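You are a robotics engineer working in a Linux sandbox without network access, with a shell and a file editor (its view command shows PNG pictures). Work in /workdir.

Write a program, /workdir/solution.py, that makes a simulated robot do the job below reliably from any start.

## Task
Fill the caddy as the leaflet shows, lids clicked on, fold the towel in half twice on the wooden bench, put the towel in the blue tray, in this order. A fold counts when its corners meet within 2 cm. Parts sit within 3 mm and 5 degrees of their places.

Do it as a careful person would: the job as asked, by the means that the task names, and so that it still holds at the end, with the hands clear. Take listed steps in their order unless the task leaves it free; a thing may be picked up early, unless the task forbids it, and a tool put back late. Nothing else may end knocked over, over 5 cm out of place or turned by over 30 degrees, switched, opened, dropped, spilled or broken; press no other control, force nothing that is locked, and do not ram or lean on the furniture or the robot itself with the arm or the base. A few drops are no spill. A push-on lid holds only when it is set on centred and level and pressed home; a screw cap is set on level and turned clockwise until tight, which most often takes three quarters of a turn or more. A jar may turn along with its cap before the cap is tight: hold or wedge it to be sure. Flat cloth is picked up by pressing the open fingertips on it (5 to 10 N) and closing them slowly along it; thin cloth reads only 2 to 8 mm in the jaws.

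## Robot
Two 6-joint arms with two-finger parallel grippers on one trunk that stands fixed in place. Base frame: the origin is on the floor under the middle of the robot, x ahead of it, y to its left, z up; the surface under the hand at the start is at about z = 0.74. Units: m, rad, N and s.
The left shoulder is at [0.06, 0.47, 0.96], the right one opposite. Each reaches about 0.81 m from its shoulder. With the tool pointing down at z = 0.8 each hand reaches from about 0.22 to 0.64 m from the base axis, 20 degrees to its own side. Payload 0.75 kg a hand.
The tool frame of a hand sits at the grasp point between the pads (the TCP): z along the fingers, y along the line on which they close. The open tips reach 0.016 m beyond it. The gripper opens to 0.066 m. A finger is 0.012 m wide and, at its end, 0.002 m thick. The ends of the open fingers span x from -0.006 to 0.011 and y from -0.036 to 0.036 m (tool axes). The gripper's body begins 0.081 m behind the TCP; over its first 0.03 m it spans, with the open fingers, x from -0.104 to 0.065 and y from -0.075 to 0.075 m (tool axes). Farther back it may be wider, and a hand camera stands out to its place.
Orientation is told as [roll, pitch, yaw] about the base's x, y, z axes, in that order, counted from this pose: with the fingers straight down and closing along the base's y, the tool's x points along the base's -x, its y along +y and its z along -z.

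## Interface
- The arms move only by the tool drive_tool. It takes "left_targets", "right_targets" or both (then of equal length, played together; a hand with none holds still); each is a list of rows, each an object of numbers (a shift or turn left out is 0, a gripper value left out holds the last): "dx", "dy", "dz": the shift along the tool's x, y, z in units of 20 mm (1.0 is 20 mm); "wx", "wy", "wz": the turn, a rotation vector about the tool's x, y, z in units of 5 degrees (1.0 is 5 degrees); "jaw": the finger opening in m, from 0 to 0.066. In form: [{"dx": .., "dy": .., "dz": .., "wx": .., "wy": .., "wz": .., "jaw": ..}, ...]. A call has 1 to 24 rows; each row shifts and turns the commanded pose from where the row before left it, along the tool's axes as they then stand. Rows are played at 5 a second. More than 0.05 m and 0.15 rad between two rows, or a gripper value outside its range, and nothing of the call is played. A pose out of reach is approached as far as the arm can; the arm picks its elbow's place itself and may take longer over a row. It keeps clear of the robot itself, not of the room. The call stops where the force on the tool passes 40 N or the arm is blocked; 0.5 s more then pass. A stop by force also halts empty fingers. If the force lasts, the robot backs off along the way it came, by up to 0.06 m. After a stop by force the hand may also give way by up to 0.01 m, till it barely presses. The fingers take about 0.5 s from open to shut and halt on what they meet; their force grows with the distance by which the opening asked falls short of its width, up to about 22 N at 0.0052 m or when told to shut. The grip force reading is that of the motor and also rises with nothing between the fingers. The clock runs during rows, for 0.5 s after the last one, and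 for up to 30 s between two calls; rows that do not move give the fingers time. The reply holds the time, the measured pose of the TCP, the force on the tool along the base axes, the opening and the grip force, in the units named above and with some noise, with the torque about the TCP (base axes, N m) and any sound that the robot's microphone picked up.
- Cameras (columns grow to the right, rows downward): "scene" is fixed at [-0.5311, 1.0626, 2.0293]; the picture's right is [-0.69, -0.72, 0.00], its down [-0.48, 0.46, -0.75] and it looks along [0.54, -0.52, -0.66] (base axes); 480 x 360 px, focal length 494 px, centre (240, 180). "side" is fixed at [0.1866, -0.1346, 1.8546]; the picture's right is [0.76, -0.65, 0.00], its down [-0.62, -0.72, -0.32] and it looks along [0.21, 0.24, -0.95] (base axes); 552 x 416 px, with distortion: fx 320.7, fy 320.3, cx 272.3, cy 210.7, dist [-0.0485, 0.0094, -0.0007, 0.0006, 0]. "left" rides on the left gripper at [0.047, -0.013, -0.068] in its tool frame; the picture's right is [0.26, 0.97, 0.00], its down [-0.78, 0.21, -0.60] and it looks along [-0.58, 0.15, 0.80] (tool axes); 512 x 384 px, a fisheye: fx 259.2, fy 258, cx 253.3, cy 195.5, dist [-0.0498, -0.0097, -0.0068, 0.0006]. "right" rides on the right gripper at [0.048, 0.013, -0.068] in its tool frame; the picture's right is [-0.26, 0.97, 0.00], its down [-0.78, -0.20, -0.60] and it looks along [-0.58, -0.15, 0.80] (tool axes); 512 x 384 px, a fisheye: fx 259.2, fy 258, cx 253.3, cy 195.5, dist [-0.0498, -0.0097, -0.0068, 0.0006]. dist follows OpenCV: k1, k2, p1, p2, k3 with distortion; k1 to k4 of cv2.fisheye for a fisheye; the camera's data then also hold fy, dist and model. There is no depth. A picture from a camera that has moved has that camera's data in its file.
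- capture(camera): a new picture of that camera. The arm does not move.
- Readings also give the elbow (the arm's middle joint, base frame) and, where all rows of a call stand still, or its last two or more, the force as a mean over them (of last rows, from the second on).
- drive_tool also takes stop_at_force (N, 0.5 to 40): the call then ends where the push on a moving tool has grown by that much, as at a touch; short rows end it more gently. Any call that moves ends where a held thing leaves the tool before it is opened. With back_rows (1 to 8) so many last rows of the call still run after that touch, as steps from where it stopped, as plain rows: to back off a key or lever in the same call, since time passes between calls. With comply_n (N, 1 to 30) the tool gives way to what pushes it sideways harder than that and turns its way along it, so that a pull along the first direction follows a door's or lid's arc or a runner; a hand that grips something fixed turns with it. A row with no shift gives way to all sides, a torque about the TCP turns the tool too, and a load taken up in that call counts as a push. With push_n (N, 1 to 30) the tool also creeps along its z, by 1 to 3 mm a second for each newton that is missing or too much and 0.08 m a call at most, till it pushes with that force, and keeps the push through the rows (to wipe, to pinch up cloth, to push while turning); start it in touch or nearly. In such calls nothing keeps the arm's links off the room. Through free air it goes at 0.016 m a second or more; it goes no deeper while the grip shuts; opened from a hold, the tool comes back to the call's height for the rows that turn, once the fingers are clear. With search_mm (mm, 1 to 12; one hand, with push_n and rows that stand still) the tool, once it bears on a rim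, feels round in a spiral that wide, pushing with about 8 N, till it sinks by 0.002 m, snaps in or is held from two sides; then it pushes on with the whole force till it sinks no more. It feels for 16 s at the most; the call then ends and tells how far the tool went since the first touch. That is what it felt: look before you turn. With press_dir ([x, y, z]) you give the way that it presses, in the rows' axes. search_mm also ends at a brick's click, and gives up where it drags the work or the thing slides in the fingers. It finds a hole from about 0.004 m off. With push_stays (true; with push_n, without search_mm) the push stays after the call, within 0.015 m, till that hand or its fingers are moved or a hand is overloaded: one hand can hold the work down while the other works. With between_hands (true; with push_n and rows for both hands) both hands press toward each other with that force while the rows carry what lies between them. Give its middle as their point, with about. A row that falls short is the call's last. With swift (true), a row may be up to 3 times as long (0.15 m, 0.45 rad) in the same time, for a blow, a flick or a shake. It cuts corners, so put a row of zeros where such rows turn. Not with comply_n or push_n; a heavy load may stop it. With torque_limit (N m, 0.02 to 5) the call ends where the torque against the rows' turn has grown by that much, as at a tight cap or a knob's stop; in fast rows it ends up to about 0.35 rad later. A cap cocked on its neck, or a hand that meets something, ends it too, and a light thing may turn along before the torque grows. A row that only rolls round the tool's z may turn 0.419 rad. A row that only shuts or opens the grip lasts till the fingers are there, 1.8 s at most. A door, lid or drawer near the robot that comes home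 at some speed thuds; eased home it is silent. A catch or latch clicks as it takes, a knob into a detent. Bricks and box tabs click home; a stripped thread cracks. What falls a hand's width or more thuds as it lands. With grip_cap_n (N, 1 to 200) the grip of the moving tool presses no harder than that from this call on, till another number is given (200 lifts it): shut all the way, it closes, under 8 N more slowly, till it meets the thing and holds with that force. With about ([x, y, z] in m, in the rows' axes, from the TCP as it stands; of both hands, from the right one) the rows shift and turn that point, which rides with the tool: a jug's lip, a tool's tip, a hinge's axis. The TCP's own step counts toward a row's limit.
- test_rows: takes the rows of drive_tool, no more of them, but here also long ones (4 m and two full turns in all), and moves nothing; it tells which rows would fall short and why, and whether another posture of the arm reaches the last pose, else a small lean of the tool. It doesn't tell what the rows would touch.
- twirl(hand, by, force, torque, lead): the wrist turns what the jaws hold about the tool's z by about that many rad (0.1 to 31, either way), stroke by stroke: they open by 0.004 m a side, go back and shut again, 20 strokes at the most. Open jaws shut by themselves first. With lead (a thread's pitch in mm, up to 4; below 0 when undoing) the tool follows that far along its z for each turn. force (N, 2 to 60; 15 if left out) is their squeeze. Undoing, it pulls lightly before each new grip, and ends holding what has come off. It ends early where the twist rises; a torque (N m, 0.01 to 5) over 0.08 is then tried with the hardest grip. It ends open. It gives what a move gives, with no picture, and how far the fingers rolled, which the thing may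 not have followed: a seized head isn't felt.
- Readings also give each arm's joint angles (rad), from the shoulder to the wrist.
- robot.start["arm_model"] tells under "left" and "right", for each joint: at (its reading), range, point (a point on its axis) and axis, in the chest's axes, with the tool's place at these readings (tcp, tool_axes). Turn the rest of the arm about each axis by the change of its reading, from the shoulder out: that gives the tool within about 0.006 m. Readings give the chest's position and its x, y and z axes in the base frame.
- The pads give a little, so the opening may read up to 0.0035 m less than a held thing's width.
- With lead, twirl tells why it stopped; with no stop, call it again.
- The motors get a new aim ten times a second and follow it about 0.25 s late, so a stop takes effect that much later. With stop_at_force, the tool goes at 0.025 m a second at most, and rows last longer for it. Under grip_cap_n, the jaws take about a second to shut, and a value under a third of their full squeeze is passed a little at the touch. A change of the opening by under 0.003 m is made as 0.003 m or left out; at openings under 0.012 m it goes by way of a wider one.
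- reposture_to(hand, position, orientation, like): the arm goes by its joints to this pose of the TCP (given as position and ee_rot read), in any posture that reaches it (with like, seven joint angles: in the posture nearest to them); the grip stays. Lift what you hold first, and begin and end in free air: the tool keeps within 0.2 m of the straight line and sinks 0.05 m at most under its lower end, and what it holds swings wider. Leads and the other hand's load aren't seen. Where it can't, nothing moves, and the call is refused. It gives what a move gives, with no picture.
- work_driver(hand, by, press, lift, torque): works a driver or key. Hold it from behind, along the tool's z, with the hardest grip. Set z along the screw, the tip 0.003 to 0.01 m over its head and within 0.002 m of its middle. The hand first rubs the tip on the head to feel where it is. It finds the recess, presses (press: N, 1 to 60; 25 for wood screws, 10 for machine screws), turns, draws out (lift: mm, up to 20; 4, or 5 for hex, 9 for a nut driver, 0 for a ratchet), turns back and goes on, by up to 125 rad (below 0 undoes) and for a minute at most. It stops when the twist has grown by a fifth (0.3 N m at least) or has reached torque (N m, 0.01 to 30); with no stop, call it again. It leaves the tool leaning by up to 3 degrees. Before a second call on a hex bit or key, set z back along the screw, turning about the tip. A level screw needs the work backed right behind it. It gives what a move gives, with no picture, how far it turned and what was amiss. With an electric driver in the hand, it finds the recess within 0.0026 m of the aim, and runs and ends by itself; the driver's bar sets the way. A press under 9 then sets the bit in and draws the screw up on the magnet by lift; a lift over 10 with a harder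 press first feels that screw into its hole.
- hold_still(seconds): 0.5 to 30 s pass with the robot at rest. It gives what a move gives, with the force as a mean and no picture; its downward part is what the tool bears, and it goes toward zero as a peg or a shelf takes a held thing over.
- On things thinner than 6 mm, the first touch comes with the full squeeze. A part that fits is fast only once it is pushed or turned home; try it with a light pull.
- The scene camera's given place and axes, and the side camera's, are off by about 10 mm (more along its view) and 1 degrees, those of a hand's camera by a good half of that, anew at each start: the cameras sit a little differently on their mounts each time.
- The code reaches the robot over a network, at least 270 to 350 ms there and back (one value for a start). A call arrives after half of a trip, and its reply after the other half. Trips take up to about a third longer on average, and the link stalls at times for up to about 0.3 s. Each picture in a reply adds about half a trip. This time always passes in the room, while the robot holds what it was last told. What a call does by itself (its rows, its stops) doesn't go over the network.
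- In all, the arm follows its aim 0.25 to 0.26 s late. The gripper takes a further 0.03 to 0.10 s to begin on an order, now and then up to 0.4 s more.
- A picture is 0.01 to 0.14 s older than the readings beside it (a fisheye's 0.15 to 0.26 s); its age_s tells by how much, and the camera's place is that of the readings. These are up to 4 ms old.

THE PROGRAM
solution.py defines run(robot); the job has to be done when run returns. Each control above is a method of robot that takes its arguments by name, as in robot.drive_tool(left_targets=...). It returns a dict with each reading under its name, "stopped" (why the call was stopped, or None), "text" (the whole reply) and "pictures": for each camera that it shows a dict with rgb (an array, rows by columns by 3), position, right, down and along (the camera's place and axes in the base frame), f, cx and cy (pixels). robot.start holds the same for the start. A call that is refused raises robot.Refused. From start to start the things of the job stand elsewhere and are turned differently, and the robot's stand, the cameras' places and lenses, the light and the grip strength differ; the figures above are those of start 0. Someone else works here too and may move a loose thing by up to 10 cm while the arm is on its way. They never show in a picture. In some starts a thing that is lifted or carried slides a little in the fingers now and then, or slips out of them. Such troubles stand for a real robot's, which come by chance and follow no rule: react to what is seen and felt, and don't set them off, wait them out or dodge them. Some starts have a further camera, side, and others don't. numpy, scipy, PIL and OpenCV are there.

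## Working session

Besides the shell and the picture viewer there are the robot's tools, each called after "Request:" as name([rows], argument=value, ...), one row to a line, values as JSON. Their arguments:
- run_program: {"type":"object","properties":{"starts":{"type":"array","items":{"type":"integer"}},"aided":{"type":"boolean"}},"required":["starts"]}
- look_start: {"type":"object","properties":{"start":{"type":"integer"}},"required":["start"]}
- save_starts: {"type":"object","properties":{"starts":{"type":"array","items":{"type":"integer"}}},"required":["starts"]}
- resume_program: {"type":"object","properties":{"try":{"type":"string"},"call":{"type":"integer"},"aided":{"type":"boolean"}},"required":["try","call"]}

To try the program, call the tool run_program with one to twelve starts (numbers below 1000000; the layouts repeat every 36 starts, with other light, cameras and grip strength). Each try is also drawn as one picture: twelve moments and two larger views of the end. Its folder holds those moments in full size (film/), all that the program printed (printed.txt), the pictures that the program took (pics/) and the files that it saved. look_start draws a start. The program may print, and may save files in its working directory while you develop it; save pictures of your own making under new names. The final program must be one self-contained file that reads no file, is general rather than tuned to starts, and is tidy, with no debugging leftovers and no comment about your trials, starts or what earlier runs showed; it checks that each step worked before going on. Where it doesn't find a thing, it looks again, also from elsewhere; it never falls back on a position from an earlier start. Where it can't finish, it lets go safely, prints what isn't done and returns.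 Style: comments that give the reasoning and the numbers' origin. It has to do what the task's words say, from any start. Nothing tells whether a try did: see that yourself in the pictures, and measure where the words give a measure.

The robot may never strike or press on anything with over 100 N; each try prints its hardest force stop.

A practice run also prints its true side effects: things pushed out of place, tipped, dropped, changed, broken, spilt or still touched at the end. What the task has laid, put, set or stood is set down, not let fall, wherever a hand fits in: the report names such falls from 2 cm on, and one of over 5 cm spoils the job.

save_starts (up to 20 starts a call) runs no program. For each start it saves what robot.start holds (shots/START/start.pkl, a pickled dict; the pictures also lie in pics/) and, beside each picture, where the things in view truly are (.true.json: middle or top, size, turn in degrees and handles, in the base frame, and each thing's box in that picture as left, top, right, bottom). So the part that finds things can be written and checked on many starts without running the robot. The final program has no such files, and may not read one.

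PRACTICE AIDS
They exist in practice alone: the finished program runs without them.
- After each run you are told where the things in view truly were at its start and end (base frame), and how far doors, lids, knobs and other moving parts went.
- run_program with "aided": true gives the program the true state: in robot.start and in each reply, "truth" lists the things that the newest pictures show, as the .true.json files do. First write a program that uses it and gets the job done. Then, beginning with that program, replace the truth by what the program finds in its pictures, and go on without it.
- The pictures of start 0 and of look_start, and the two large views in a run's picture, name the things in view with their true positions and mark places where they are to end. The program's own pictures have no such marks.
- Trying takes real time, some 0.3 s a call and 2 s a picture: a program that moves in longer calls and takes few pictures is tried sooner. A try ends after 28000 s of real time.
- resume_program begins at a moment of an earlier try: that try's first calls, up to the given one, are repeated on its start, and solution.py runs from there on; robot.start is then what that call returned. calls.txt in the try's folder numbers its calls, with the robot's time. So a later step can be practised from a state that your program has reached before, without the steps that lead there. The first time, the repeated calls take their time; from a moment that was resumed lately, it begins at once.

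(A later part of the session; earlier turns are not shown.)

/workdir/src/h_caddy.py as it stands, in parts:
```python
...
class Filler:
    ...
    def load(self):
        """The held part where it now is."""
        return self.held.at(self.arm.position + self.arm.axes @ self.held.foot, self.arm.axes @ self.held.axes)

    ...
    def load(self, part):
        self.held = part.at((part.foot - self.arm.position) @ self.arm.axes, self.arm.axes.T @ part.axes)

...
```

```bash
cd /workdir; sed -n 1,330p src/a_base.py
```

```text
import copy
import functools
import itertools
import math

import cv2
import numpy as np
from scipy.optimize import least_squares
from scipy.spatial.transform import Rotation

DEG = math.pi / 180
UP = np.array([0.0, 0.0, 1.0])
BENCH_Z = 0.74
OPEN = 0.066    # widest opening of the jaws
TIP = 0.016     # the fingertips reach this far beyond the TCP
TOOL_DOWN = np.diag([-1.0, 1.0, -1.0])
SIDE = {'left': 1, 'right': -1}


class Trouble(Exception):
    """A step cannot be finished; the text says why."""


# ---------------------------------------------------------------- geometry

def turn(vector):
    return cv2.Rodrigues(np.array(vector, float))[0]


def turns(vectors):
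    return Rotation.from_rotvec(vectors).as_matrix()


def turn_of(matrix):
    return Rotation.from_matrix(matrix).as_rotvec()


def about_z(angle):
    return turn(UP * angle)


def along(angle):
    return np.array([math.cos(angle), math.sin(angle), 0.0])


def angle_of(vector):
    return math.atan2(vector[1], vector[0])


def wrap(angle, period=2 * math.pi):
    return (angle + period / 2) % period - period / 2


def unit(vector):
    return vector / (np.linalg.norm(vector, axis=-1, keepdims=True) + 1e-12)


def either(found, expected):
    return expected if found is None else found


def at_height(point, z):
    return np.array([point[0], point[1], z])


def tool_axes(yaw=0.0, lean=0.0, towards=None):
    """Fingers down and turned by yaw, then leaned so that they point towards that bearing."""
    towards = yaw if towards is None else towards
    return turn(np.cross(along(towards), UP) * lean) @ about_z(yaw) @ TOOL_DOWN


def between(first, last, count, jaw):
    """So many rows (position, axes, jaw) that lead evenly from one pose to the other."""
    twist = turn_of(last[1] @ first[1].T)
    return [(first[0] + (last[0] - first[0]) * t, turn(twist * t) @ first[1], jaw)
            for t in np.arange(1, count + 1) / count]


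class Camera:
    """A hand camera (OpenCV's fisheye model) at a place."""

    def __init__(self, lens, position, axes):
        self.lens, self.position, self.axes = lens, position, axes
        self.focal = np.array([lens['f'], lens['fy']])
        self.centre = np.array([lens['cx'], lens['cy']])

    def moved(self, shift=0.0, twist=(0.0, 0.0, 0.0)):
        return Camera(self.lens, self.position + shift, turn(twist) @ self.axes)

    def _stretch(self, angle):
        square, k = np.minimum(angle, 1.35) ** 2, self.lens['dist']   # the series fails past 1.35 rad
        return 1 + square * (k[0] + square * (k[1] + square * (k[2] + square * k[3])))

    def project(self, points):
        local = (points - self.position) @ self.axes
        radius = np.hypot(local[..., 0], local[..., 1]) + 1e-12
        angle = np.arctan2(radius, local[..., 2])
        return local[..., :2] * (angle * self._stretch(angle) / radius)[..., None] * self.focal + self.centre

    def rays(self, pixels):
        flat = (np.asarray(pixels, float) - self.centre) / self.focal
        angle = radius = np.linalg.norm(flat, axis=-1, keepdims=True) + 1e-12
        for _ in range(10):
            angle = radius / self._stretch(angle)
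        return np.concatenate([flat * np.sin(angle) / radius, np.cos(angle)], -1) @ self.axes.T

    def on_plane(self, pixels, z=BENCH_Z):
        rays = self.rays(pixels)
        return self.position + rays * (z - self.position[2]) / np.minimum(rays[..., 2:], -1e-3)


def sample(image, pixels, border=cv2.BORDER_REPLICATE):
    """The image's values at these pixel places (any array of them), interpolated."""
    flat = np.asarray(pixels, np.float32).reshape(-1, 2)
    count = len(flat)
    rows = np.resize(flat, (count // 1000 + 1, 1000, 2))    # remap takes under 32767 a side
    values = cv2.remap(image, rows, None, cv2.INTER_LINEAR, borderMode=border)
    return values.reshape(-1, *image.shape[2:])[:count].reshape(pixels.shape[:-1] + image.shape[2:])


def fill_hull(mask, pixels, value=1):
    corners = np.round(np.clip(pixels, -3000, 3000) * 8).astype(np.int32).reshape(-1, 2)
    cv2.fillConvexPoly(mask, cv2.convexHull(corners), value, shift=3)


def grow(mask, pixels):
    """The mask widened by so many pixels, or narrowed if the number is negative."""
    disc = cv2.getStructuringElement(cv2.MORPH_ELLIPSE, (2 * abs(pixels) + 1,) * 2)
    return (cv2.dilate if pixels > 0 else cv2.erode)(mask.astype(np.uint8), disc) > 0


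# ---------------------------------------------------------------- the gripper as its own camera sees it

def finger_edges():
    """Points and directions along the outline of the open fingers' ends, and each one's side."""
    corners = np.array([[[8.61, 1, 16], [14.67, 14.03, -14]],       # mm, tool axes, from the pad's face;
                        [[8.61, 0, 16], [-1.31, 0, 16]],            # measured in the hand cameras' pictures
                        [[-1.31, 0, 16], [-11.78, 2.75, -14]]]) / 1000 + [0, OPEN / 2, 0]
    steps = np.linspace(0.15, 0.85, 9)[:, None]
    points = np.vstack([a + (b - a) * steps for a, b in corners])
    ways = np.repeat(unit(corners[:, 1] - corners[:, 0]) * [[-1], [1], [1]], len(steps), 0)
    mirror = [1, -1, 1]
    return np.vstack([points * mirror, points]), np.vstack([ways * mirror, ways]), np.repeat([-1, 1], len(points))


def find_mount(picture, side):
    """The camera's true place on the gripper (tool axes), from the black fingers' outline."""
    axes = np.array([[0.256 * side, 0.967, 0], [-0.776, 0.205 * side, -0.596], [-0.576, 0.153 * side, 0.803]]).T
    told = Camera(picture, np.array([0.0475, -0.0126 * side, -0.0685]), Rotation.from_matrix(axes).as_matrix())
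    light = cv2.GaussianBlur(picture['rgb'].astype(np.float32), (0, 0), 0.7).max(-1)
    points, ways, sides = finger_edges()

    def outline(x):
        camera = told.moved(x[:3], x[3:])
        pixels = camera.project(points)
        tangent = unit(camera.project(points + ways * 1e-3) - pixels)
        return pixels, tangent[:, ::-1] * [-1, 1] * sides[:, None]

    # Mounts are off by 5 mm or so, which is many pixels at this range: search a grid first.
    grid = np.mgrid[-20:21:2, -20:21:2, -24:25:3].reshape(3, -1).T / 1000
    normals = outline(np.zeros(6))[1][::2]
    pixels = told.project(points[::2] - grid[:, None])
    soft = np.log(cv2.GaussianBlur(light, (0, 0), 1.5) + 15)
    contrast = sample(soft, pixels + 4 * normals) - sample(soft, pixels - 4 * normals)
    x = np.r_[grid[np.argmax(contrast.sum(1))], 0, 0, 0]
    for span in (8, 4, 2):
        pixels, normals = outline(x)
        steps = np.arange(-span - 1.5, span + 1.51, 0.25)
        profile = sample(light, pixels[:, None] + normals[:, None] * steps[:, None])
        rise = (profile[:, 6:] - profile[:, :-6]) / (profile[:, :-6] + 60) ** 0.3
        found = pixels + normals * steps[3:-3][np.argmax(rise, 1), None]
        x = least_squares(lambda x: np.r_[((outline(x)[0] - found) * normals).sum(1), x[:3] * 43, x[3:] * 250],
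                          x, loss='soft_l1', x_scale=1e-3).x
    return told.moved(x[:3], x[3:])


# Sections through a finger from its tip back: z, x from and to, y from and to (mm, from the pad's face).
FINGER = np.array([[16, -1.5, 8.7, 0, 1.5], [-14, -12, 14.8, 2, 14.2], [-42, -21, 25, 5, 29], [-70, -30, 27, 8, 40]])


def finger_sections(opening):
    """Corners of the sections of both fingers (finger, section, corner, xyz) in tool axes."""
    one = np.array([[[x, y + opening * 500, z] for x in (x0, x1) for y in (y0, y1)] for z, x0, x1, y0, y1 in FINGER])
    return np.array([one, one * [1, -1, 1]]) / 1000


def hidden_pixels(mount, opening, shape):
    """Where a hand camera sees its own fingers, or nothing as the lens's circle ends."""
    mask = np.zeros(shape, np.uint8)
    for finger in finger_sections(opening):
        for a, b in zip(finger, finger[1:]):
            for t in (0, 0.25, 0.5, 0.75):
                fill_hull(mask, mount.project(np.vstack([a + (b - a) * t, a + (b - a) * (t + 0.25)])))
    rows, columns = np.indices(shape)
    return (mask > 0) | (np.hypot(columns - mount.centre[0], rows - mount.centre[1]) > 0.96 * mount.focal[0])


# ---------------------------------------------------------------- the arms

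# Friction holds a joint until its command is this far ahead (measured by stepping to and fro).
PLAY = np.array([0.27, 0.40, 0.30, 0.08, 0.06, 0.22]) * DEG
SHOULDER_PLAY = 1.25 * DEG      # for each metre of reach, as the shoulder's friction grows with its load
STIFFNESS = np.array([250, 250, 227, 100, 70, 70])    # N m per rad, measured by pressing on the bench
LOWEST_ELBOW = np.array([0.302, 0.047])     # out and up from the shoulder at that joint's end (from the arm's model)
FOREARM = 0.30
SPARE_REACH = 0.018     # kept for droop and control


def camera_place(picture):
    axes = np.array([picture['right'], picture['down'], picture['along']]).T
    return np.array(picture['position']), Rotation.from_matrix(axes).as_matrix()


def step_between(first, second):
    """The shift and the turn from one pose to the other, in the axes of the first."""
    return first[1].T @ (second[0] - first[0]), turn_of(first[1].T @ second[1])


def as_row(shift, twist):
    return dict(zip(('dx', 'dy', 'dz', 'wx', 'wy', 'wz'), map(float, (*(shift / 0.02), *(twist / (5 * DEG))))))


class Arm:
    """One arm: its kinematics, its last readings and what is known about their error."""

    def __init__(self, robot, name):
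        start = robot.start
        self.robot, self.name, self.side = robot, name, SIDE[name]
        self.shoulder = np.array([0.06, 0.47 * self.side, 0.96])
        model = start['arm_model'][name]
        self.real = [i for i, axis in enumerate(model['axis']) if np.linalg.norm(axis) > 0.5]   # one is a dummy
        self.joint_axes, self.joint_points, self.zero, self.limits = (
            np.array(model[key], float)[self.real] for key in ('axis', 'point', 'at', 'range'))
        chest = np.array(start['chest position'])
        self.joint_points += chest
        self.tool = np.array(model['tcp']) + chest, Rotation.from_matrix(np.array(model['tool_axes']).T).as_matrix()
        self.hand_length = np.linalg.norm(np.cross(self.tool[0] - self.joint_points[4], self.joint_axes[4]))
        self.mount = find_mount(start['pictures'][name], self.side)
        self.wrist_error = np.zeros(3)
        self.wood = None
        self.read(start)
        position, axes = camera_place(start['pictures'][name])
        self.from_camera = axes.T @ (self.reading[0] - position), axes.T @ self.reading[1]
        self.jaw, self.droop = OPEN, np.zeros(6)
        self.halt()
        self.command = self.reading[0], TOOL_DOWN    # the hands start out told to point straight down

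    def read(self, reply):
        def value(key):
            return np.array(reply[f'{self.name}_{key}'], float)
        self.reading = value('position'), Rotation.from_euler('xyz', value('ee_rot')).as_matrix() @ TOOL_DOWN
        self.joints, self.force = value('joint angles')[self.real], value('contact_force')
        self.opening = float(value('opening'))

    def read_camera(self, picture):
        """A picture tells the newest pose; the arm creeps on for a moment after a move."""
        position, axes = camera_place(picture)
        self.reading = position + axes @ self.from_camera[0], axes @ self.from_camera[1]

    def forward(self, joints):
        """The tool's position, axes and Jacobian at these joint angles."""
        axes, shift, spins, pivots = np.eye(3), np.zeros(3), [], []
        for axis, point, angle in zip(self.joint_axes, self.joint_points, joints - self.zero):
            spins.append(axes @ axis)
            pivots.append(axes @ point + shift)
            step = turn(axis * angle)
            shift, axes = shift + axes @ (point - step @ point), axes @ step
        position = axes @ self.tool[0] + shift
        return position, axes @ self.tool[1], np.vstack([np.cross(spins, position - pivots).T, np.array(spins).T])

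    def inverse(self, position, axes, joints):
        """Joint angles near the given ones for this pose, and whether they reach it."""
        for _ in range(30):
            here, facing, jacobian = self.forward(joints)
            error = np.r_[position - here, turn_of(axes @ facing.T)]
            if np.abs(error).max() < 2e-5:
                return joints, True
            step = np.linalg.solve(jacobian.T @ jacobian + 1e-5 * np.eye(6), jacobian.T @ error)
            joints = joints + step / max(1.0, np.abs(step).max() / 0.4)
        return joints, False

    def wrist_axes(self, joints):
        return self.forward(joints)[2][3:, 3:].T

    def skew(self, joints):
        """The turn from the read to the true tool axes. It acts like offsets of the three wrist joints."""
        first, second, third = map(turn, self.wrist_axes(joints) * self.wrist_error[:, None])
        return first @ second @ third

    @property
    def position(self):
        return self.reading[0]

    @property
    def axes(self):
        return self.skew(self.joints) @ self.reading[1]

    def solve(self, position, axes, joints):
        """The joint readings at which the tool truly has this pose, and whether the arm gets there."""
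        for _ in range(2):
            joints, reached = self.inverse(position, self.skew(joints).T @ axes, joints)
        return joints, reached

    def spare_reach(self, position, axes):
        """How much farther out the wrist could go than it is in this true pose."""
        skew = about_z(angle_of(position - self.shoulder) - angle_of(self.position - self.shoulder))
        skew = skew @ self.skew(self.joints) @ skew.T
        wrist = position - skew.T @ axes[:, 2] * self.hand_length - self.shoulder
        wrist = np.array([math.hypot(*wrist[:2]), wrist[2]])
        if angle_of(wrist) > angle_of(LOWEST_ELBOW):
            return np.linalg.norm(LOWEST_ELBOW) + FOREARM - np.linalg.norm(wrist)
        return FOREARM - np.linalg.norm(wrist - LOWEST_ELBOW) if wrist[0] > LOWEST_ELBOW[0] else FOREARM

    def leaned(self, position, axes, way=None):
        """These axes, with the fingers leaned along that way (or outward) just enough to reach the position."""
        way = unit((position - self.shoulder) * [1, 1, 0]) if way is None else way
        for lean in np.arange(0, 60 * DEG, DEG):
            leaning = turn(np.cross(way, UP) * lean) @ axes
            if self.spare_reach(position, leaning) >= SPARE_REACH:
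                break
        return leaning

    def row(self, position, axes, jaw, push=0.0):
        """The drive_tool row to this true pose, pressing down with so many newtons.

        The command leads each joint by its friction, its droop and what it gives under the push.
        """
        joints, _ = self.solve(position, axes, self.aim)
        play = np.maximum(PLAY, np.eye(6)[1] * SHOULDER_PLAY * math.hypot(*(position - self.shoulder)[:2]))
        self.lead = np.clip(self.lead + 20 * (joints - self.aim), -play, play)
```

```bash
cd /workdir; grep -n "left_joint\|joint angles" runs/099_start2150/calls.txt | head -5; python - <<'E'
import pickle
for n in (2150,2155):
    L=pickle.load(open(f'runs/099_start{n}/log.pkl','rb'))
    print(type(L),len(L)); 
    for i,e in enumerate(L[22:36],22):
        r=e if isinstance(e,dict) else e[-1]
        print(i,[ (k,v) for k,v in r.items() if k in('left_joint angles','left_ee_rot','left_position')] if isinstance(r,dict) else type(r), list(r.keys())[:6] if i==22 else '')
E
cut -c1-170 runs/099_start2155/out.txt | sed -n 11,60p
```

```text
<class 'dict'> 4
label 0 45 0.7918781725888325 1.0
[20] left hand would fall short: row 2 (row 2: the arm would meet the robot's body; short by 0.017 m and 0.0 rad; no clear posture reaches the last pose from here; it doe
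[22] left hand would fall short: row 2 (row 2: the arm would meet the robot's body; short by 0.022 m and 0.0 rad; no clear posture reaches the last pose from here; it doe
[24] left hand would fall short: row 2 (row 2: the arm would meet the robot's body; short by 0.007 m and 0.0 rad; no clear posture reaches the last pose from here; it doe
[26] left hand would fall short: row 2 (row 2: the arm would meet the robot's body; short by 0.022 m and 0.0 rad; no clear posture reaches the last pose from here; it doe
[31] above shaker lid q=1.00 tilt=[0.2 0.6] err [ 1.  -2.3  5.6] true [0.449, 0.566, 0.747] tilt 0
[35] at shaker lid q=1.00 tilt=[0.9 0.9] err [ 1.  -2.5  6. ] true [0.449, 0.566, 0.747] tilt 0
   grip miss [ 0.1  0.5 -0.8]
DROPPED shaker lid [([0.439, 0.352, 0.747], 0), ([0.493, 0.592, 0.747], 0)]
[42] left hand out of reach, approached as far as the arm can: row 8 (row 8: joint 6 at its end (1 is at the shoulder); short by 0.015 m and 0.105 rad)
[44] left hand out of reach, approached as far as the arm can: row 1 (row 1: joint 6 at its end (1 is at the shoulder); short by 0.007 m and 0.07 rad)
[46] left hand out of reach, approached as far as the arm can: row 2 (row 2: joint 4, 6 at its end (1 is at the shoulder); short by 0.011 m and 0.035 rad)
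[52] left hand out of reach, approached as far as the arm can: row 5 (row 5: joint 4, 6 at its end (1 is at the shoulder); short by 0.008 m and 0.035 rad)
[54] left hand out of reach, approached as far as the arm can: row 1 (row 1: joint 4, 6 at its end (1 is at the shoulder); short by 0.037 m and 0.087 rad)
[55] found caddy q=0.00 tilt=[0. 0.] err [-29.1   7.7   0. ] true [0.263, 0.376, 0.755] tilt 0
[55] found leaflet q=0.00 tilt=[0. 0.] err [ 3.9 -1.7 -0.5] true [0.723, 0.117, 0.873] tilt 0
[55] found syrup bottle q=0.00 tilt=[0. 0.] err [-30.6  -0.5  -0. ] true [0.584, 0.521, 0.799] tilt 0
[55] found oil bottle q=0.00 tilt=[0. 0.] err [-29.8   9.2  -0. ] true [0.377, 0.464, 0.799] tilt 0
[55] found cocoa shaker q=0.00 tilt=[0. 0.] err [-30.2  -0.    0. ] true [0.564, 0.316, 0.772] tilt 0
[55] found sugar shaker q=0.00 tilt=[0. 0.] err [-29.9   4.4   0. ] true [0.473, 0.466, 0.772] tilt 0
[55] found bottle lid q=0.00 tilt=[0. 0.] err [-29.6  -3.7  -0.1] true [0.586, 0.448, 0.757] tilt 0
[55] found bottle lid q=0.00 tilt=[0. 0.] err [-30.6   9.   -0.1] true [0.298, 0.492, 0.757] tilt 0
[55] found shaker lid q=0.00 tilt=[0. 0.] err [-30.9  -0.5   0.2] true [0.493, 0.592, 0.747] tilt 0
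[55] found shaker lid q=0.00 tilt=[0. 0.] err [-28.9   9.4   0.2] true [0.439, 0.352, 0.747] tilt 0
[56] left hand would fall short: row 2 (row 2: the arm would meet the robot's body; short by 0.007 m and 0.0 rad; no clear posture reaches the last pose from here; it doe
[57] left hand would fall short: row 2 (row 2: the arm would meet the robot's body; short by 0.01 m and 0.0 rad; no clear posture reaches the last pose from here; it does
[58] left hand would fall short: row 2 (row 2: the arm would meet the robot's body; short by 0.011 m and 0.0 rad; no clear posture reaches the last pose from here)
[59] left hand would fall short: row 1, 2 (row 1: joint 4, 6 at its end (1 is at the shoulder); short by 0.216 m and 1.361 rad; no clear posture reaches the last pose fro
[60] left hand would fall short: row 1, 2 (row 1: joint 4, 6 at its end (1 is at the shoulder); short by 0.216 m and 1.379 rad; no clear posture reaches the last pose fro
plan shaker lid [0.4621 0.5915 0.74  ] 17 15 True 96.0
[61] left hand out of reach, approached as far as the arm can: row 5 (row 5: joint 4, 6 at its end (1 is at the shoulder); short by 0.012 m and 0.017 rad)
[62] above shaker lid q=1.00 tilt=[ 0.1 -0.1] err [-29.7  -7.   -1.7] true [0.493, 0.592, 0.747] tilt 0
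    hollow [0.    0.04  0.088]
    hollow [0.    0.04  0.088]
[63] left hand out of reach, approached as far as the arm can: row 18 (row 18: joint 4, 6 at its end (1 is at the shoulder); short by 0.012 m and 0.017 rad)
[64] left hand out of reach, approached as far as the arm can: row 5 (row 5: joint 4, 6 at its end (1 is at the shoulder); short by 0.012 m and 0.017 rad)
[65] left hand out of reach, approached as far as the arm can: row 3 (row 3: joint 4, 6 at its end (1 is at the shoulder); short by 0.011 m and 0.017 rad)
[66] left hand out of reach, approached as far as the arm can: row 3 (row 3: joint 4, 6 at its end (1 is at the shoulder); short by 0.009 m and 0.017 rad)
[67] left hand out of reach, approached as far as the arm can: row 1 (row 1: joint 4, 6 at its end (1 is at the shoulder); short by 0.006 m and 0.017 rad)
[68] left hand out of reach, approached as far as the arm can: row 1 (row 1: joint 4, 6 at its end (1 is at the shoulder); short by 0.004 m and 0.017 rad)
[69] left hand out of reach, approached as far as the arm can: row 1 (row 1: joint 4, 6 at its end (1 is at the shoulder); short by 0.003 m and 0.017 rad)
[70] left hand out of reach, approached as far as the arm can: row 1 (row 1: joint 4, 6 at its end (1 is at the shoulder); short by 0.007 m and 0.035 rad)
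[71] left hand out of reach, approached as far as the arm can: row 1 (row 1: joint 4, 6 at its end (1 is at the shoulder); short by 0.006 m and 0.035 rad)
[72] at shaker lid q=1.00 tilt=[0.7 0.6] err [-26.2  -7.7  -1.9] true [0.493, 0.592, 0.747] tilt 0
   grip miss [-1.  -3.3  6.2]
[73] left hand out of reach, approached as far as the arm can: row 2 (row 2: joint 4, 6 at its end (1 is at the shoulder); short by 0.01 m and 0.035 rad)
[75] left hand out of reach, approached as far as the arm can: row 1 (row 1: joint 4, 6 at its end (1 is at the shoulder); short by 0.006 m and 0.035 rad)
[76] left hand out of reach, approached as far as the arm can: row 1 (row 1: joint 4, 6 at its end (1 is at the shoulder); short by 0.01 m and 0.052 rad)
[77] left hand out of reach, approached as far as the arm can: row 1 (row 1: joint 4, 6 at its end (1 is at the shoulder); short by 0.011 m and 0.052 rad)
[78] left hand out of reach, approached as far as the arm can: row 1 (row 1: joint 4, 6 at its end (1 is at the shoulder); short by 0.009 m and 0.035 rad)Traceback (most recent call last):
  File "<stdin>", line 5, in <module>
KeyError: slice(22, 36, None)
```

```bash
cd /workdir; sed -n 330,526p src/a_base.py; python - <<'E'
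import pickle
for n in (2150,2155):
    L=pickle.load(open(f'runs/099_start{n}/log.pkl','rb'))
    print({k:(type(v).__name__,len(v) if hasattr(v,'__len__') else 0) for k,v in L.items()})
E
cat dev/x.py | head -70
```

```text
        self.lead = np.clip(self.lead + 20 * (joints - self.aim), -play, play)
        jacobian = self.forward(joints)[2]
        extra = jacobian @ (self.lead + self.droop - push * jacobian[2] / STIFFNESS)
        steps = step_between(self.command, (position + extra[:3], turn(extra[3:]) @ self.skew(joints).T @ axes))
        # A row may step 0.05 m and 0.15 rad; what is left over goes into the next one.
        shift, twist = (step / max(1.0, np.linalg.norm(step) / most) for step, most in zip(steps, (0.049, 0.147)))
        self.command = self.command[0] + self.command[1] @ shift, self.command[1] @ turn(twist)
        self.aim, self.goal, self.jaw = joints, (position, axes), jaw
        return {**as_row(shift, twist), 'jaw': float(jaw)}

    def meets_body(self, joints):
        """Whether the robot keeps the hand out of this posture, or out of a press from it, to spare its own body."""
        position, axes, _ = self.forward(joints)
        if position[0] > 0.30:
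            return False
        poses = [self.command, (np.array([0.36, position[1], 0.95]), axes), (position - [0.009, 0, 0.01], axes)]
        rows = [as_row(*step_between(*pair)) for pair in zip(poses, poses[1:])]
        return "robot's body" in self.robot.test_rows(**{f'{self.name}_targets': rows})['text']

    def learn_droop(self):
        """In free air, whatever the joints miss their aim by is droop, unless the robot has cut a command short."""
        joints, _ = self.inverse(*self.reading, self.joints)
        missed = self.droop + self.aim - joints
        self.droop, self.aim = np.clip(missed, -3 * DEG, 3 * DEG), joints
        if (missed != self.droop).any():
            extra = self.forward(joints)[2] @ (self.lead + self.droop)
            self.command = self.reading[0] + extra[:3], turn(extra[3:]) @ self.reading[1]

    def halt(self):
        """After a stop the robot takes the measured pose as its command."""
        self.command, self.goal, self.lead = self.reading, (self.position, self.axes), np.zeros(6)
        self.aim, _ = self.inverse(*self.reading, self.joints)

    def path(self, *poses, step=0.035, jaw=None, rest=1):
        """Rows (position, axes, jaw) straight on through these poses; axes of None stay as they are."""
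        position, axes = self.goal
        rows = []
        for target, facing in poses:
            twist = np.zeros(3) if facing is None else turn_of(facing @ axes.T)
            count = max(1, math.ceil(np.linalg.norm(target - position) / step), math.ceil(np.linalg.norm(twist) / 0.11))
            rows += between((position, axes), (target, turn(twist) @ axes), count, self.jaw if jaw is None else jaw)
            position, axes, _ = rows[-1]
        return rows + rows[-1:] * rest


# ---------------------------------------------------------------- pictures

def wood_colour(colours):
    """The yellowest of the common colours on the bench: the towel, tray and leaflet are all bluer than wood."""
    blues = np.arange(-1.2, 0.4, 0.01)
    shares = np.array([np.mean(np.abs(colours[:, 1] - blue) < 0.05) for blue in blues])
    first = np.argmax(shares > min(0.12, 0.9 * shares.max()))
    blue = blues[first + np.argmax(shares[first:first + 15])]
    return np.median(colours[np.abs(colours[:, 1] - blue) < 0.08], 0)


class View:
    """A hand camera's picture with the arm's state at that moment.

    Its tint holds log(R/G), log(B/G) and the mean log brightness, all relative to the bench's wood,
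    so that they don't depend on the light or on the camera's colour cast.
    """

    def __init__(self, arm, picture):
        self.arm, self.joints, self.reading, self.opening = arm, arm.joints, arm.reading, arm.opening
        self.rgb = picture['rgb']
        self.hidden = hidden_pixels(arm.mount, arm.opening, self.rgb.shape[:2])
        self.place(arm.axes)
        logs = np.log(cv2.GaussianBlur(self.rgb.astype(np.float32), (0, 0), 0.8) + 8)
        colours = np.dstack([logs[..., 0] - logs[..., 1], logs[..., 2] - logs[..., 1], logs.mean(-1)])
        if arm.wood is None:
            bench = self.camera.project(np.mgrid[0.3:0.8:0.005, -0.58:0.6:0.005, BENCH_Z:1].reshape(3, -1).T)
            shown = sample((~self.hidden).astype(np.float32), bench, cv2.BORDER_CONSTANT) > 0.99
            arm.wood = wood_colour(sample(colours, bench[shown]))
        self.wood = arm.wood
        for width in (1.3, 1.0, 0.7):
            near = colours[(np.abs(colours - self.wood) < np.array([0.09, 0.15, 0.45]) * width).all(-1) & ~self.hidden]
            if len(near) > 3000:
                self.wood = np.median(near, 0)
        self.tint = (colours - self.wood).astype(np.float32)

    def place(self, axes):
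        self.axes = axes
        mount = self.arm.mount
        self.camera = Camera(mount.lens, self.reading[0] + axes @ mount.position, axes @ mount.axes)

    def hide(self, points):
        """Leaves out what lies behind the thing that these points span."""
        mask = self.hidden.astype(np.uint8)
        fill_hull(mask, self.camera.project(points))
        self.hidden = mask > 0

    def clear(self):
        """1 where an edge can be measured: away from the fingers and the picture's rim."""
        return np.pad(~grow(self.hidden, 3)[3:-3, 3:-3], 3).astype(np.float32)

    def smooth(self):
        return cv2.GaussianBlur(self.rgb.astype(np.float32), (0, 0), 0.7)

    def contrast(self):
        """The colour gradient's products xx, xy and yy, scaled so that faint edges count nearly as much as hard ones."""
        soft = cv2.GaussianBlur(self.smooth, (0, 0), 1.0)
        down, right = np.gradient(soft, axis=(0, 1))
        tensor = np.dstack([(a * b).sum(-1) for a, b in ((right, right), (right, down), (down, down))])
        return tensor * self.clear[..., None] / (np.sqrt(tensor[..., :1] + tensor[..., 2:]) + 3) ** 1.3

    def paints(self):
        """For each paint, 1 where it shows and -1 where it doesn't. The limits hold 98 in 100 of its pixels."""
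        red, blue, light = np.moveaxis(self.tint, -1, 0)
        warm = (red > 0.14) & (red < 0.55)
        rules = {'red': red > 0.55,
                 'blue': (red < -0.12) & (blue > 0.58),
                 'yellow': (np.abs(red) < 0.14) & (blue < -0.65) & (light > -1.2),
                 'orange': warm & (blue < -0.8) & (light > blue - 0.05),
                 'brown': warm & (blue < -0.25) & (light < np.minimum(blue - 0.05, -0.8)),
                 'white': (red > -0.36) & (red < -0.03) & (blue > 0.12) & (blue < 0.55) & (light > -0.9),
                 'caddy': (red + 0.27 * blue > 0.07) & (red < 0.4) & (np.abs(blue) < 0.5) & (light < 0.05),
                 'hollow': light < cv2.GaussianBlur(light, (0, 0), 14) - 0.1,
                 'wood': self.is_wood()}
        return {paint: np.where(rule, 1, -1).astype(np.int8) for paint, rule in rules.items()}

    def is_wood(self):
        red, blue, light = np.moveaxis(self.tint, -1, 0)
        return (np.abs(red) < 0.085) & (np.abs(blue) < 0.17) & (np.abs(light) < 0.6) & ~self.hidden

    def at(self, points, image):
        """What this image of the view holds where these points show; 0 where they cannot be seen."""
        image = np.where(self.hidden if image.ndim == 2 else self.hidden[..., None], 0, image).astype(np.float32)
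        return sample(image, self.camera.project(points), cv2.BORDER_CONSTANT)


# ---------------------------------------------------------------- the robot

class Rig:
    """The robot's controls, in true poses."""

    def __init__(self, robot):
        self.robot = robot
        self.left, self.right = self.arms = [Arm(robot, name) for name in SIDE]
        self.text = ''

    def call(self, control, **arguments):
        reply = getattr(self.robot, control)(**arguments)
        for arm in self.arms:
            arm.read(reply)
        self.text += reply['text']
        return reply

    def play(self, paths, free=True, **options):
        """Plays the arms' paths together. False if the robot stopped short."""
        self.text = ''
        length = max(map(len, paths.values()))
        for first in range(0, length, 24):
            rows = {f'{arm.name}_targets': [arm.row(*path[min(i, len(path) - 1)])
                                            for i in range(first, min(first + 24, length))]
                    for arm, path in paths.items()}
            if self.call('drive_tool', **rows, **options)['stopped'] or 'out of reach' in self.text:
                for arm in paths:
                    arm.halt()
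                return False
        if free:
            for arm in paths:
                arm.learn_droop()
        return True

    def move(self, arm, *poses, step=0.035, jaw=None, rest=1, **options):
        return self.play({arm: arm.path(*poses, step=step, jaw=jaw, rest=rest)}, **options)

    def bend_elbows(self):
        """A nearly straight arm can lock straight under drive_tool, so it goes by its joints to a place in free air."""
        for arm in self.arms * 3:   # while it isn't locked, reposture_to also goes straight and can lock it
            if arm.joints[2] < 0.4:     # rad; the arm is longest at 0.2
                place = [0.30, 0.22 * arm.side, 1.06]
                self.call('reposture_to', hand=arm.name, position=place, orientation=[0.0, 0.0, 0.0],
                          like=[0.8, 0.0, 0.0, 1.6, 0.0, 1.6, 0.8])
                arm.halt()
                arm.command = np.array(place), TOOL_DOWN

    def grip(self, arms, openings):
        """Works the fingers through these openings while the arms stay as they are. False if cut short."""
        self.text = ''
        rows = [{'jaw': float(jaw)} for jaw in openings]
        stopped = self.call('drive_tool', **{f'{arm.name}_targets': rows for arm in arms})['stopped']
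        for arm in arms:
            arm.jaw = rows[-1]['jaw']
            if stopped:
                arm.halt()
        return not stopped

    def look(self, arm):
        picture = self.robot.capture(camera=arm.name)['pictures'][arm.name]
        arm.read_camera(picture)
        return View(arm, picture)
{'start': ('dict', 24), 'log': ('list', 261), 'pics': ('list', 110), 'marks': ('dict', 0)}
{'start': ('dict', 24), 'log': ('list', 179), 'pics': ('list', 46), 'marks': ('dict', 0)}
# experiment harness: final modules plus logging
import sys,os,glob,pickle; sys.path[:0]=['/workdir/dev']
import numpy as np
np.set_printoptions(precision=4, suppress=True, linewidth=200)
for f in sorted(glob.glob('/workdir/src/[a-z]_*.py')): exec(compile(open(f).read(),f,'exec'),globals())
def startno(): return int(os.getcwd().split('start')[-1].split('_')[0])
class Spy:
    def __init__(s,robot):
        s.r=robot; s.start=robot.start; s.Refused=robot.Refused; s.log=[]; s.pics=[]; s.marks={}; s.last=robot.start; s.tag=''; s.truth=robot.start.get('truth')
        sys.stdout=open('out.txt','w',buffering=1)
    def __getattr__(s,name):
        def f(**kw):
            r=getattr(s.r,name)(**kw); s.log.append(dict(name=name,kw=kw,reply={k:v for k,v in r.items() if k!='pictures'})); s.truth=r.get('truth')
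            if 'left_position' in r: s.last=r
            if name=='capture':
                p=dict(r['pictures'][kw['camera']]); p.update(cam=kw['camera'],tag=s.tag,truth=r.get('truth'),reading={k:v for k,v in s.last.items() if k not in('pictures','truth','text')},call=len(s.log)); s.pics.append(p)
            if r.get('stopped'): print(f'[{len(s.log)}] STOPPED',r['stopped'])
            for l in r['text'].split('\n'):
                if 'heard' in l or 'short' in l: print(f'[{len(s.log)}]',l[:200])
            return r
        return f
    def save(s): pickle.dump(dict(start=s.start,log=s.log,pics=s.pics,marks=s.marks),open('log.pkl','wb'))
    def thing(s,name): return [t for t in s.truth or [] if t['name']==name]
def show(rig,arm,tag=''):
    print(f"[{len(rig.robot.log)}] t={rig.robot.last['t']} {tag} {arm.name[0]} p={arm.position} e={((arm.position-arm.goal[0])*1000).round(1)} eR={np.degrees(turn_of(arm.axes@arm.goal[1].T)).round(1)} F={arm.force} jaw={arm.opening}")
def log_towel(rig,tag,cam='scene'):
    sp=rig.robot; sp.tag=tag; t=sp.thing('towel')
    if not t and sp.truth is not None: sp.capture(camera=cam); t=sp.thing('towel')
    if hasattr(sp,'marks'): sp.marks[tag]=len(sp.log)
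    if not t: print(tag,'towel not seen'); return
    t=t[0]; C=np.array(t['own_corners']); d=lambda i,j:int(1000*np.linalg.norm(C[i]-C[j]))
    print(f'[{len(sp.log)}]',tag,'corners',(C*1000).round().astype(int).tolist(),'top',t['top_z'],'open',t['lies_open'],'d01',d(0,1),'d23',d(2,3),'d03',d(0,3),'d12',d(1,2),{k:v for k,v in t.items() if k not in('name','centre','corners','own_corners','top_z','lies_open','box')} or ''); return C
def snap(rig,tag,*arms):
    C=log_towel(rig,tag)
    for a in arms: rig.look(a)
    return C
def tell(rig,tag,s,q,T=None):
    T=[t for t in (T or rig.robot.truth or []) if s.name in t['name'] and 'centre' in t]; txt=''
    if T:
        h=getattr(s,'height',0.03 if s.name=='caddy' else 0.265); c=s.world(UP*h/2); t=min(T,key=lambda t:np.linalg.norm(t['centre']-c))
        txt=f"err {((c-t['centre'])*1000).round(1)} true {t['centre']} tilt {t.get('tilt')}"+''.join(f' {k}={v}' for k,v in t.items() if k not in('name','centre','size','yaw','tilt','foot_top_z','box'))
    print(f'[{len(rig.robot.log)}] {tag} {s.name} q={q:.2f} tilt={np.degrees(s.axes[:2,2]).round(1)}',txt)
_look=Rig.look
def _spylook(rig,arm):
    v=_look(rig,arm); P=getattr(rig.robot,'pics',None)
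    if isinstance(P,list) and P: P[-1]['view']=dict(wood=v.wood,position=v.camera.position,axes=v.camera.axes,hidden=np.packbits(v.hidden),tool=(v.reading[0],v.axes))
    return v
Rig.look=_spylook
def view_of(p):
    v=View.__new__(View); d=p['view']; v.rgb=p['rgb']; v.wood=d['wood']; v.hidden=np.unpackbits(d['hidden'])[:384*512].reshape(384,512)>0
    v.camera=Camera(p,d['position'],d['axes']); v.reading=d['tool']; v.axes=d['tool'][1]
    logs=np.log(cv2.GaussianBlur(v.rgb.astype(np.float32),(0,0),0.8)+8)
    v.tint=(np.dstack([logs[...,0]-logs[...,1],logs[...,2]-logs[...,1],logs.mean(-1)])-v.wood).astype(np.float32); return v
```

```bash
cd /workdir; python - <<'E'
import pickle,numpy as np
for n,rng in ((2150,range(24,33)),(2155,range(35,46))):
    L=pickle.load(open(f'runs/099_start{n}/log.pkl','rb'))
    print(L['start']['arm_model']['left']['range'])
    for i in rng:
        e=L['log'][i]; print(i+1,e['name'],e['reply'].get('left_joint angles'),e['reply'].get('left_position'))
E
grep -c "joint 4" runs/09[0-9]_start*/out.txt runs/08[0-9]_start*/out.txt 2>/dev/null | grep -v ":0" | head; grep -l "joint 4" runs/097_*/calls.txt runs/097_*/printed.txt 2>/dev/null; cut -c1-200 runs/099_start2149/out.txt | sed -n 11,110p | grep -v "found .*\(lid\|bottle\|leaflet\|caddy\|cocoa\)"
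```

```text
[[-3.05433, 3.05433], [-1.81514, 1.22173], [0.0, 0.0], [0.03491, 3.10669], [-3.05433, 3.05433], [-1.8326, 2.19911], [-3.05433, 3.05433]]
25 drive_tool [0.422, 0.672, 0.0, 1.609, -0.307, 0.857, 1.719] [0.5035, 0.321, 0.7678]
26 drive_tool [0.421, 0.639, 0.0, 1.597, -0.286, 0.908, 1.696] [0.5036, 0.32, 0.7856]
27 drive_tool [0.337, 0.25, 0.0, 2.225, -2.993, 0.161, 3.054] [0.4997, 0.3211, 0.8651]
28 drive_tool [0.337, 0.25, 0.0, 2.229, -3.012, 0.168, 3.068] [0.4992, 0.3208, 0.8645]
29 capture None None
30 drive_tool [0.337, 0.232, 0.0, 2.227, -2.95, 0.141, 3.014] [0.4986, 0.3223, 0.8701]
31 drive_tool [0.258, 0.145, 0.0, 2.161, -2.955, -0.04, 3.016] [0.5121, 0.3491, 0.9079]
32 capture None None
33 drive_tool [0.138, 0.045, 0.0, 2.047, -3.019, -0.41, 3.063] [0.5067, 0.3982, 0.9474]
[[-3.05433, 3.05433], [-1.81514, 1.22173], [0.0, 0.0], [0.03491, 3.10669], [-3.05433, 3.05433], [-1.8326, 2.19911], [-3.05433, 3.05433]]
36 drive_tool [-0.227, 0.428, 0.0, 2.154, -0.07, 0.232, 0.003] [0.4519, 0.5639, 0.7653]
37 drive_tool [-0.227, 0.374, 0.0, 2.149, -0.08, 0.297, 0.014] [0.4511, 0.5652, 0.7838]
38 drive_tool [-0.297, 0.557, 0.0, 2.594, -0.112, -1.382, -0.021] [0.45, 0.5661, 0.8444]
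39 drive_tool [-0.297, 0.557, 0.0, 2.592, -0.112, -1.382, -0.021] [0.4504, 0.5665, 0.8443]
40 capture None None
41 drive_tool [-0.274, -0.23, 0.0, 2.555, -0.147, -0.559, 0.044] [0.4525, 0.564, 1.0207]
42 drive_tool [0.033, 0.051, 0.0, 1.7, 3.012, -0.953, -3.054] [0.5153, 0.4756, 1.0233]
43 capture None None
44 drive_tool [0.037, 0.063, 0.0, 1.67, 3.014, -1.033, -3.056] [0.5083, 0.4753, 1.0221]
45 capture None None
46 drive_tool [0.063, -0.038, 0.0, 1.768, 3.04, -1.168, -3.058] [0.4529, 0.4643, 1.022]
runs/099_start2150/out.txt:89
runs/099_start2155/out.txt:73
label 0 0 0.9471544715447154 1.0
[21] above sugar shaker q=0.89 tilt=[-0.6 -0. ] err [ 0.3  3.9 -0.2] true [0.635, 0.474, 0.772] tilt 0
[25] at sugar shaker q=0.88 tilt=[-0.6  0.1] err [ 0.1  4.6 -0.4] true [0.635, 0.474, 0.772] tilt 0
   grip miss [1.  2.1 1. ]
DROPPED sugar shaker [([0.611, 0.464, 0.76], 90)]
[37] found sugar shaker q=0.00 tilt=[0. 0.] err [ 4.9 -2.5 12. ] true [0.611, 0.464, 0.76] tilt 90
plan sugar shaker [0.6159 0.4615 0.74  ] -51 15 True 78.9
[40] above sugar shaker q=0.31 tilt=[-0.2  0.6] err [8.2 8.2 4.9] true [0.611, 0.464, 0.76] tilt 90
ASTRAY the sugar shaker has moved
[55] found sugar shaker q=0.00 tilt=[0. 0.] err [25.9 -6.1 12. ] true [0.611, 0.464, 0.76] tilt 90
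plan sugar shaker [0.6369 0.4579 0.74  ] -61 15 True 124.6
[58] above sugar shaker q=0.30 tilt=[0.8 0.4] err [25.   2.5  6.9] true [0.611, 0.464, 0.76] tilt 90
ASTRAY the sugar shaker has moved
[59] left hand out of reach, approached as far as the arm can: row 6 (row 6: the arm is stretched; short by 0.005 m and 0.0 rad)
[73] found sugar shaker q=0.00 tilt=[0. 0.] err [ 4.2 -2.6 12. ] true [0.611, 0.464, 0.76] tilt 90
plan sugar shaker [0.6152 0.4614 0.74  ] -51 15 True 177.2
[76] above sugar shaker q=0.41 tilt=[-0.4  0.1] err [ 4.5  9.9 10.8] true [0.611, 0.464, 0.76] tilt 90
ASTRAY the sugar shaker has moved
[91] found sugar shaker q=0.00 tilt=[0. 0.] err [-268.1 -201.1   12. ] true [0.611, 0.464, 0.76] tilt 90
plan sugar shaker [0.3429 0.2629 0.74  ] -46 15 True 229.3
[94] above sugar shaker q=0.32 tilt=[0.3 0.8] err [-262.5 -179.5   10.6] true [0.611, 0.464, 0.76] tilt 90
ASTRAY the sugar shaker has moved
[109] found sugar shaker q=0.00 tilt=[0. 0.] err [-231.1 -212.4   12. ] true [0.611, 0.464, 0.76] tilt 90
plan sugar shaker [0.3799 0.2516 0.74  ] -34 15 True 280.5
[112] above sugar shaker q=0.40 tilt=[-0.4  0.4] err [-231.4 -206.    18.2] true [0.611, 0.464, 0.76] tilt 90
ASTRAY the sugar shaker has moved
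[119] found sugar shaker q=0.00 tilt=[0. 0.] err [ 3.9 -2.6 12. ] true [0.611, 0.464, 0.76] tilt 90
plan sugar shaker [0.6149 0.4614 0.74  ] -61 15 True 312.3
[122] above sugar shaker q=0.29 tilt=[-0.  -0.4] err [ 4.4  2.6 10.3] true [0.611, 0.464, 0.76] tilt 90
ASTRAY the sugar shaker has moved
    toppled? sugar shaker [0.605 0.465 0.74 ] 0 [1.5 1.5 1.4 1.5 1.3 1.5 1.5] [0.74 0.7 ]
    toppled? sugar shaker [0.605 0.465 0.74 ] 0 [1.5 1.5 1.4 1.5 1.3 1.5 1.5] [0.85 0.81]
    toppled? sugar shaker [0.62  0.465 0.74 ] 180 [1.4 1.4 1.4 1.4 1.3 1.4 1.4] [0.85 0.7 ]
    toppled? sugar shaker [0.62  0.465 0.74 ] 180 [1.4 1.4 1.4 1.4 1.3 1.4 1.4] [0.74 0.8 ]
    toppled? sugar shaker [0.635 0.465 0.74 ] 180 [1.  1.1 1.1 0.9 0.7 1.4 1.1] [0.88 0.75]
    toppled? sugar shaker [0.635 0.465 0.74 ] 180 [1.  1.1 1.1 0.9 0.7 1.4 1.1] [0.78 0.8 ]
    toppled? sugar shaker [0.885 0.54  0.74 ] 96 [1.1 1.  1.  1.  1.1 1.1 1. ] [0.42 0.47]
    toppled? sugar shaker [0.885 0.54  0.74 ] 96 [1.1 1.  1.  1.  1.1 1.1 1. ] [0.53 0.55]
```

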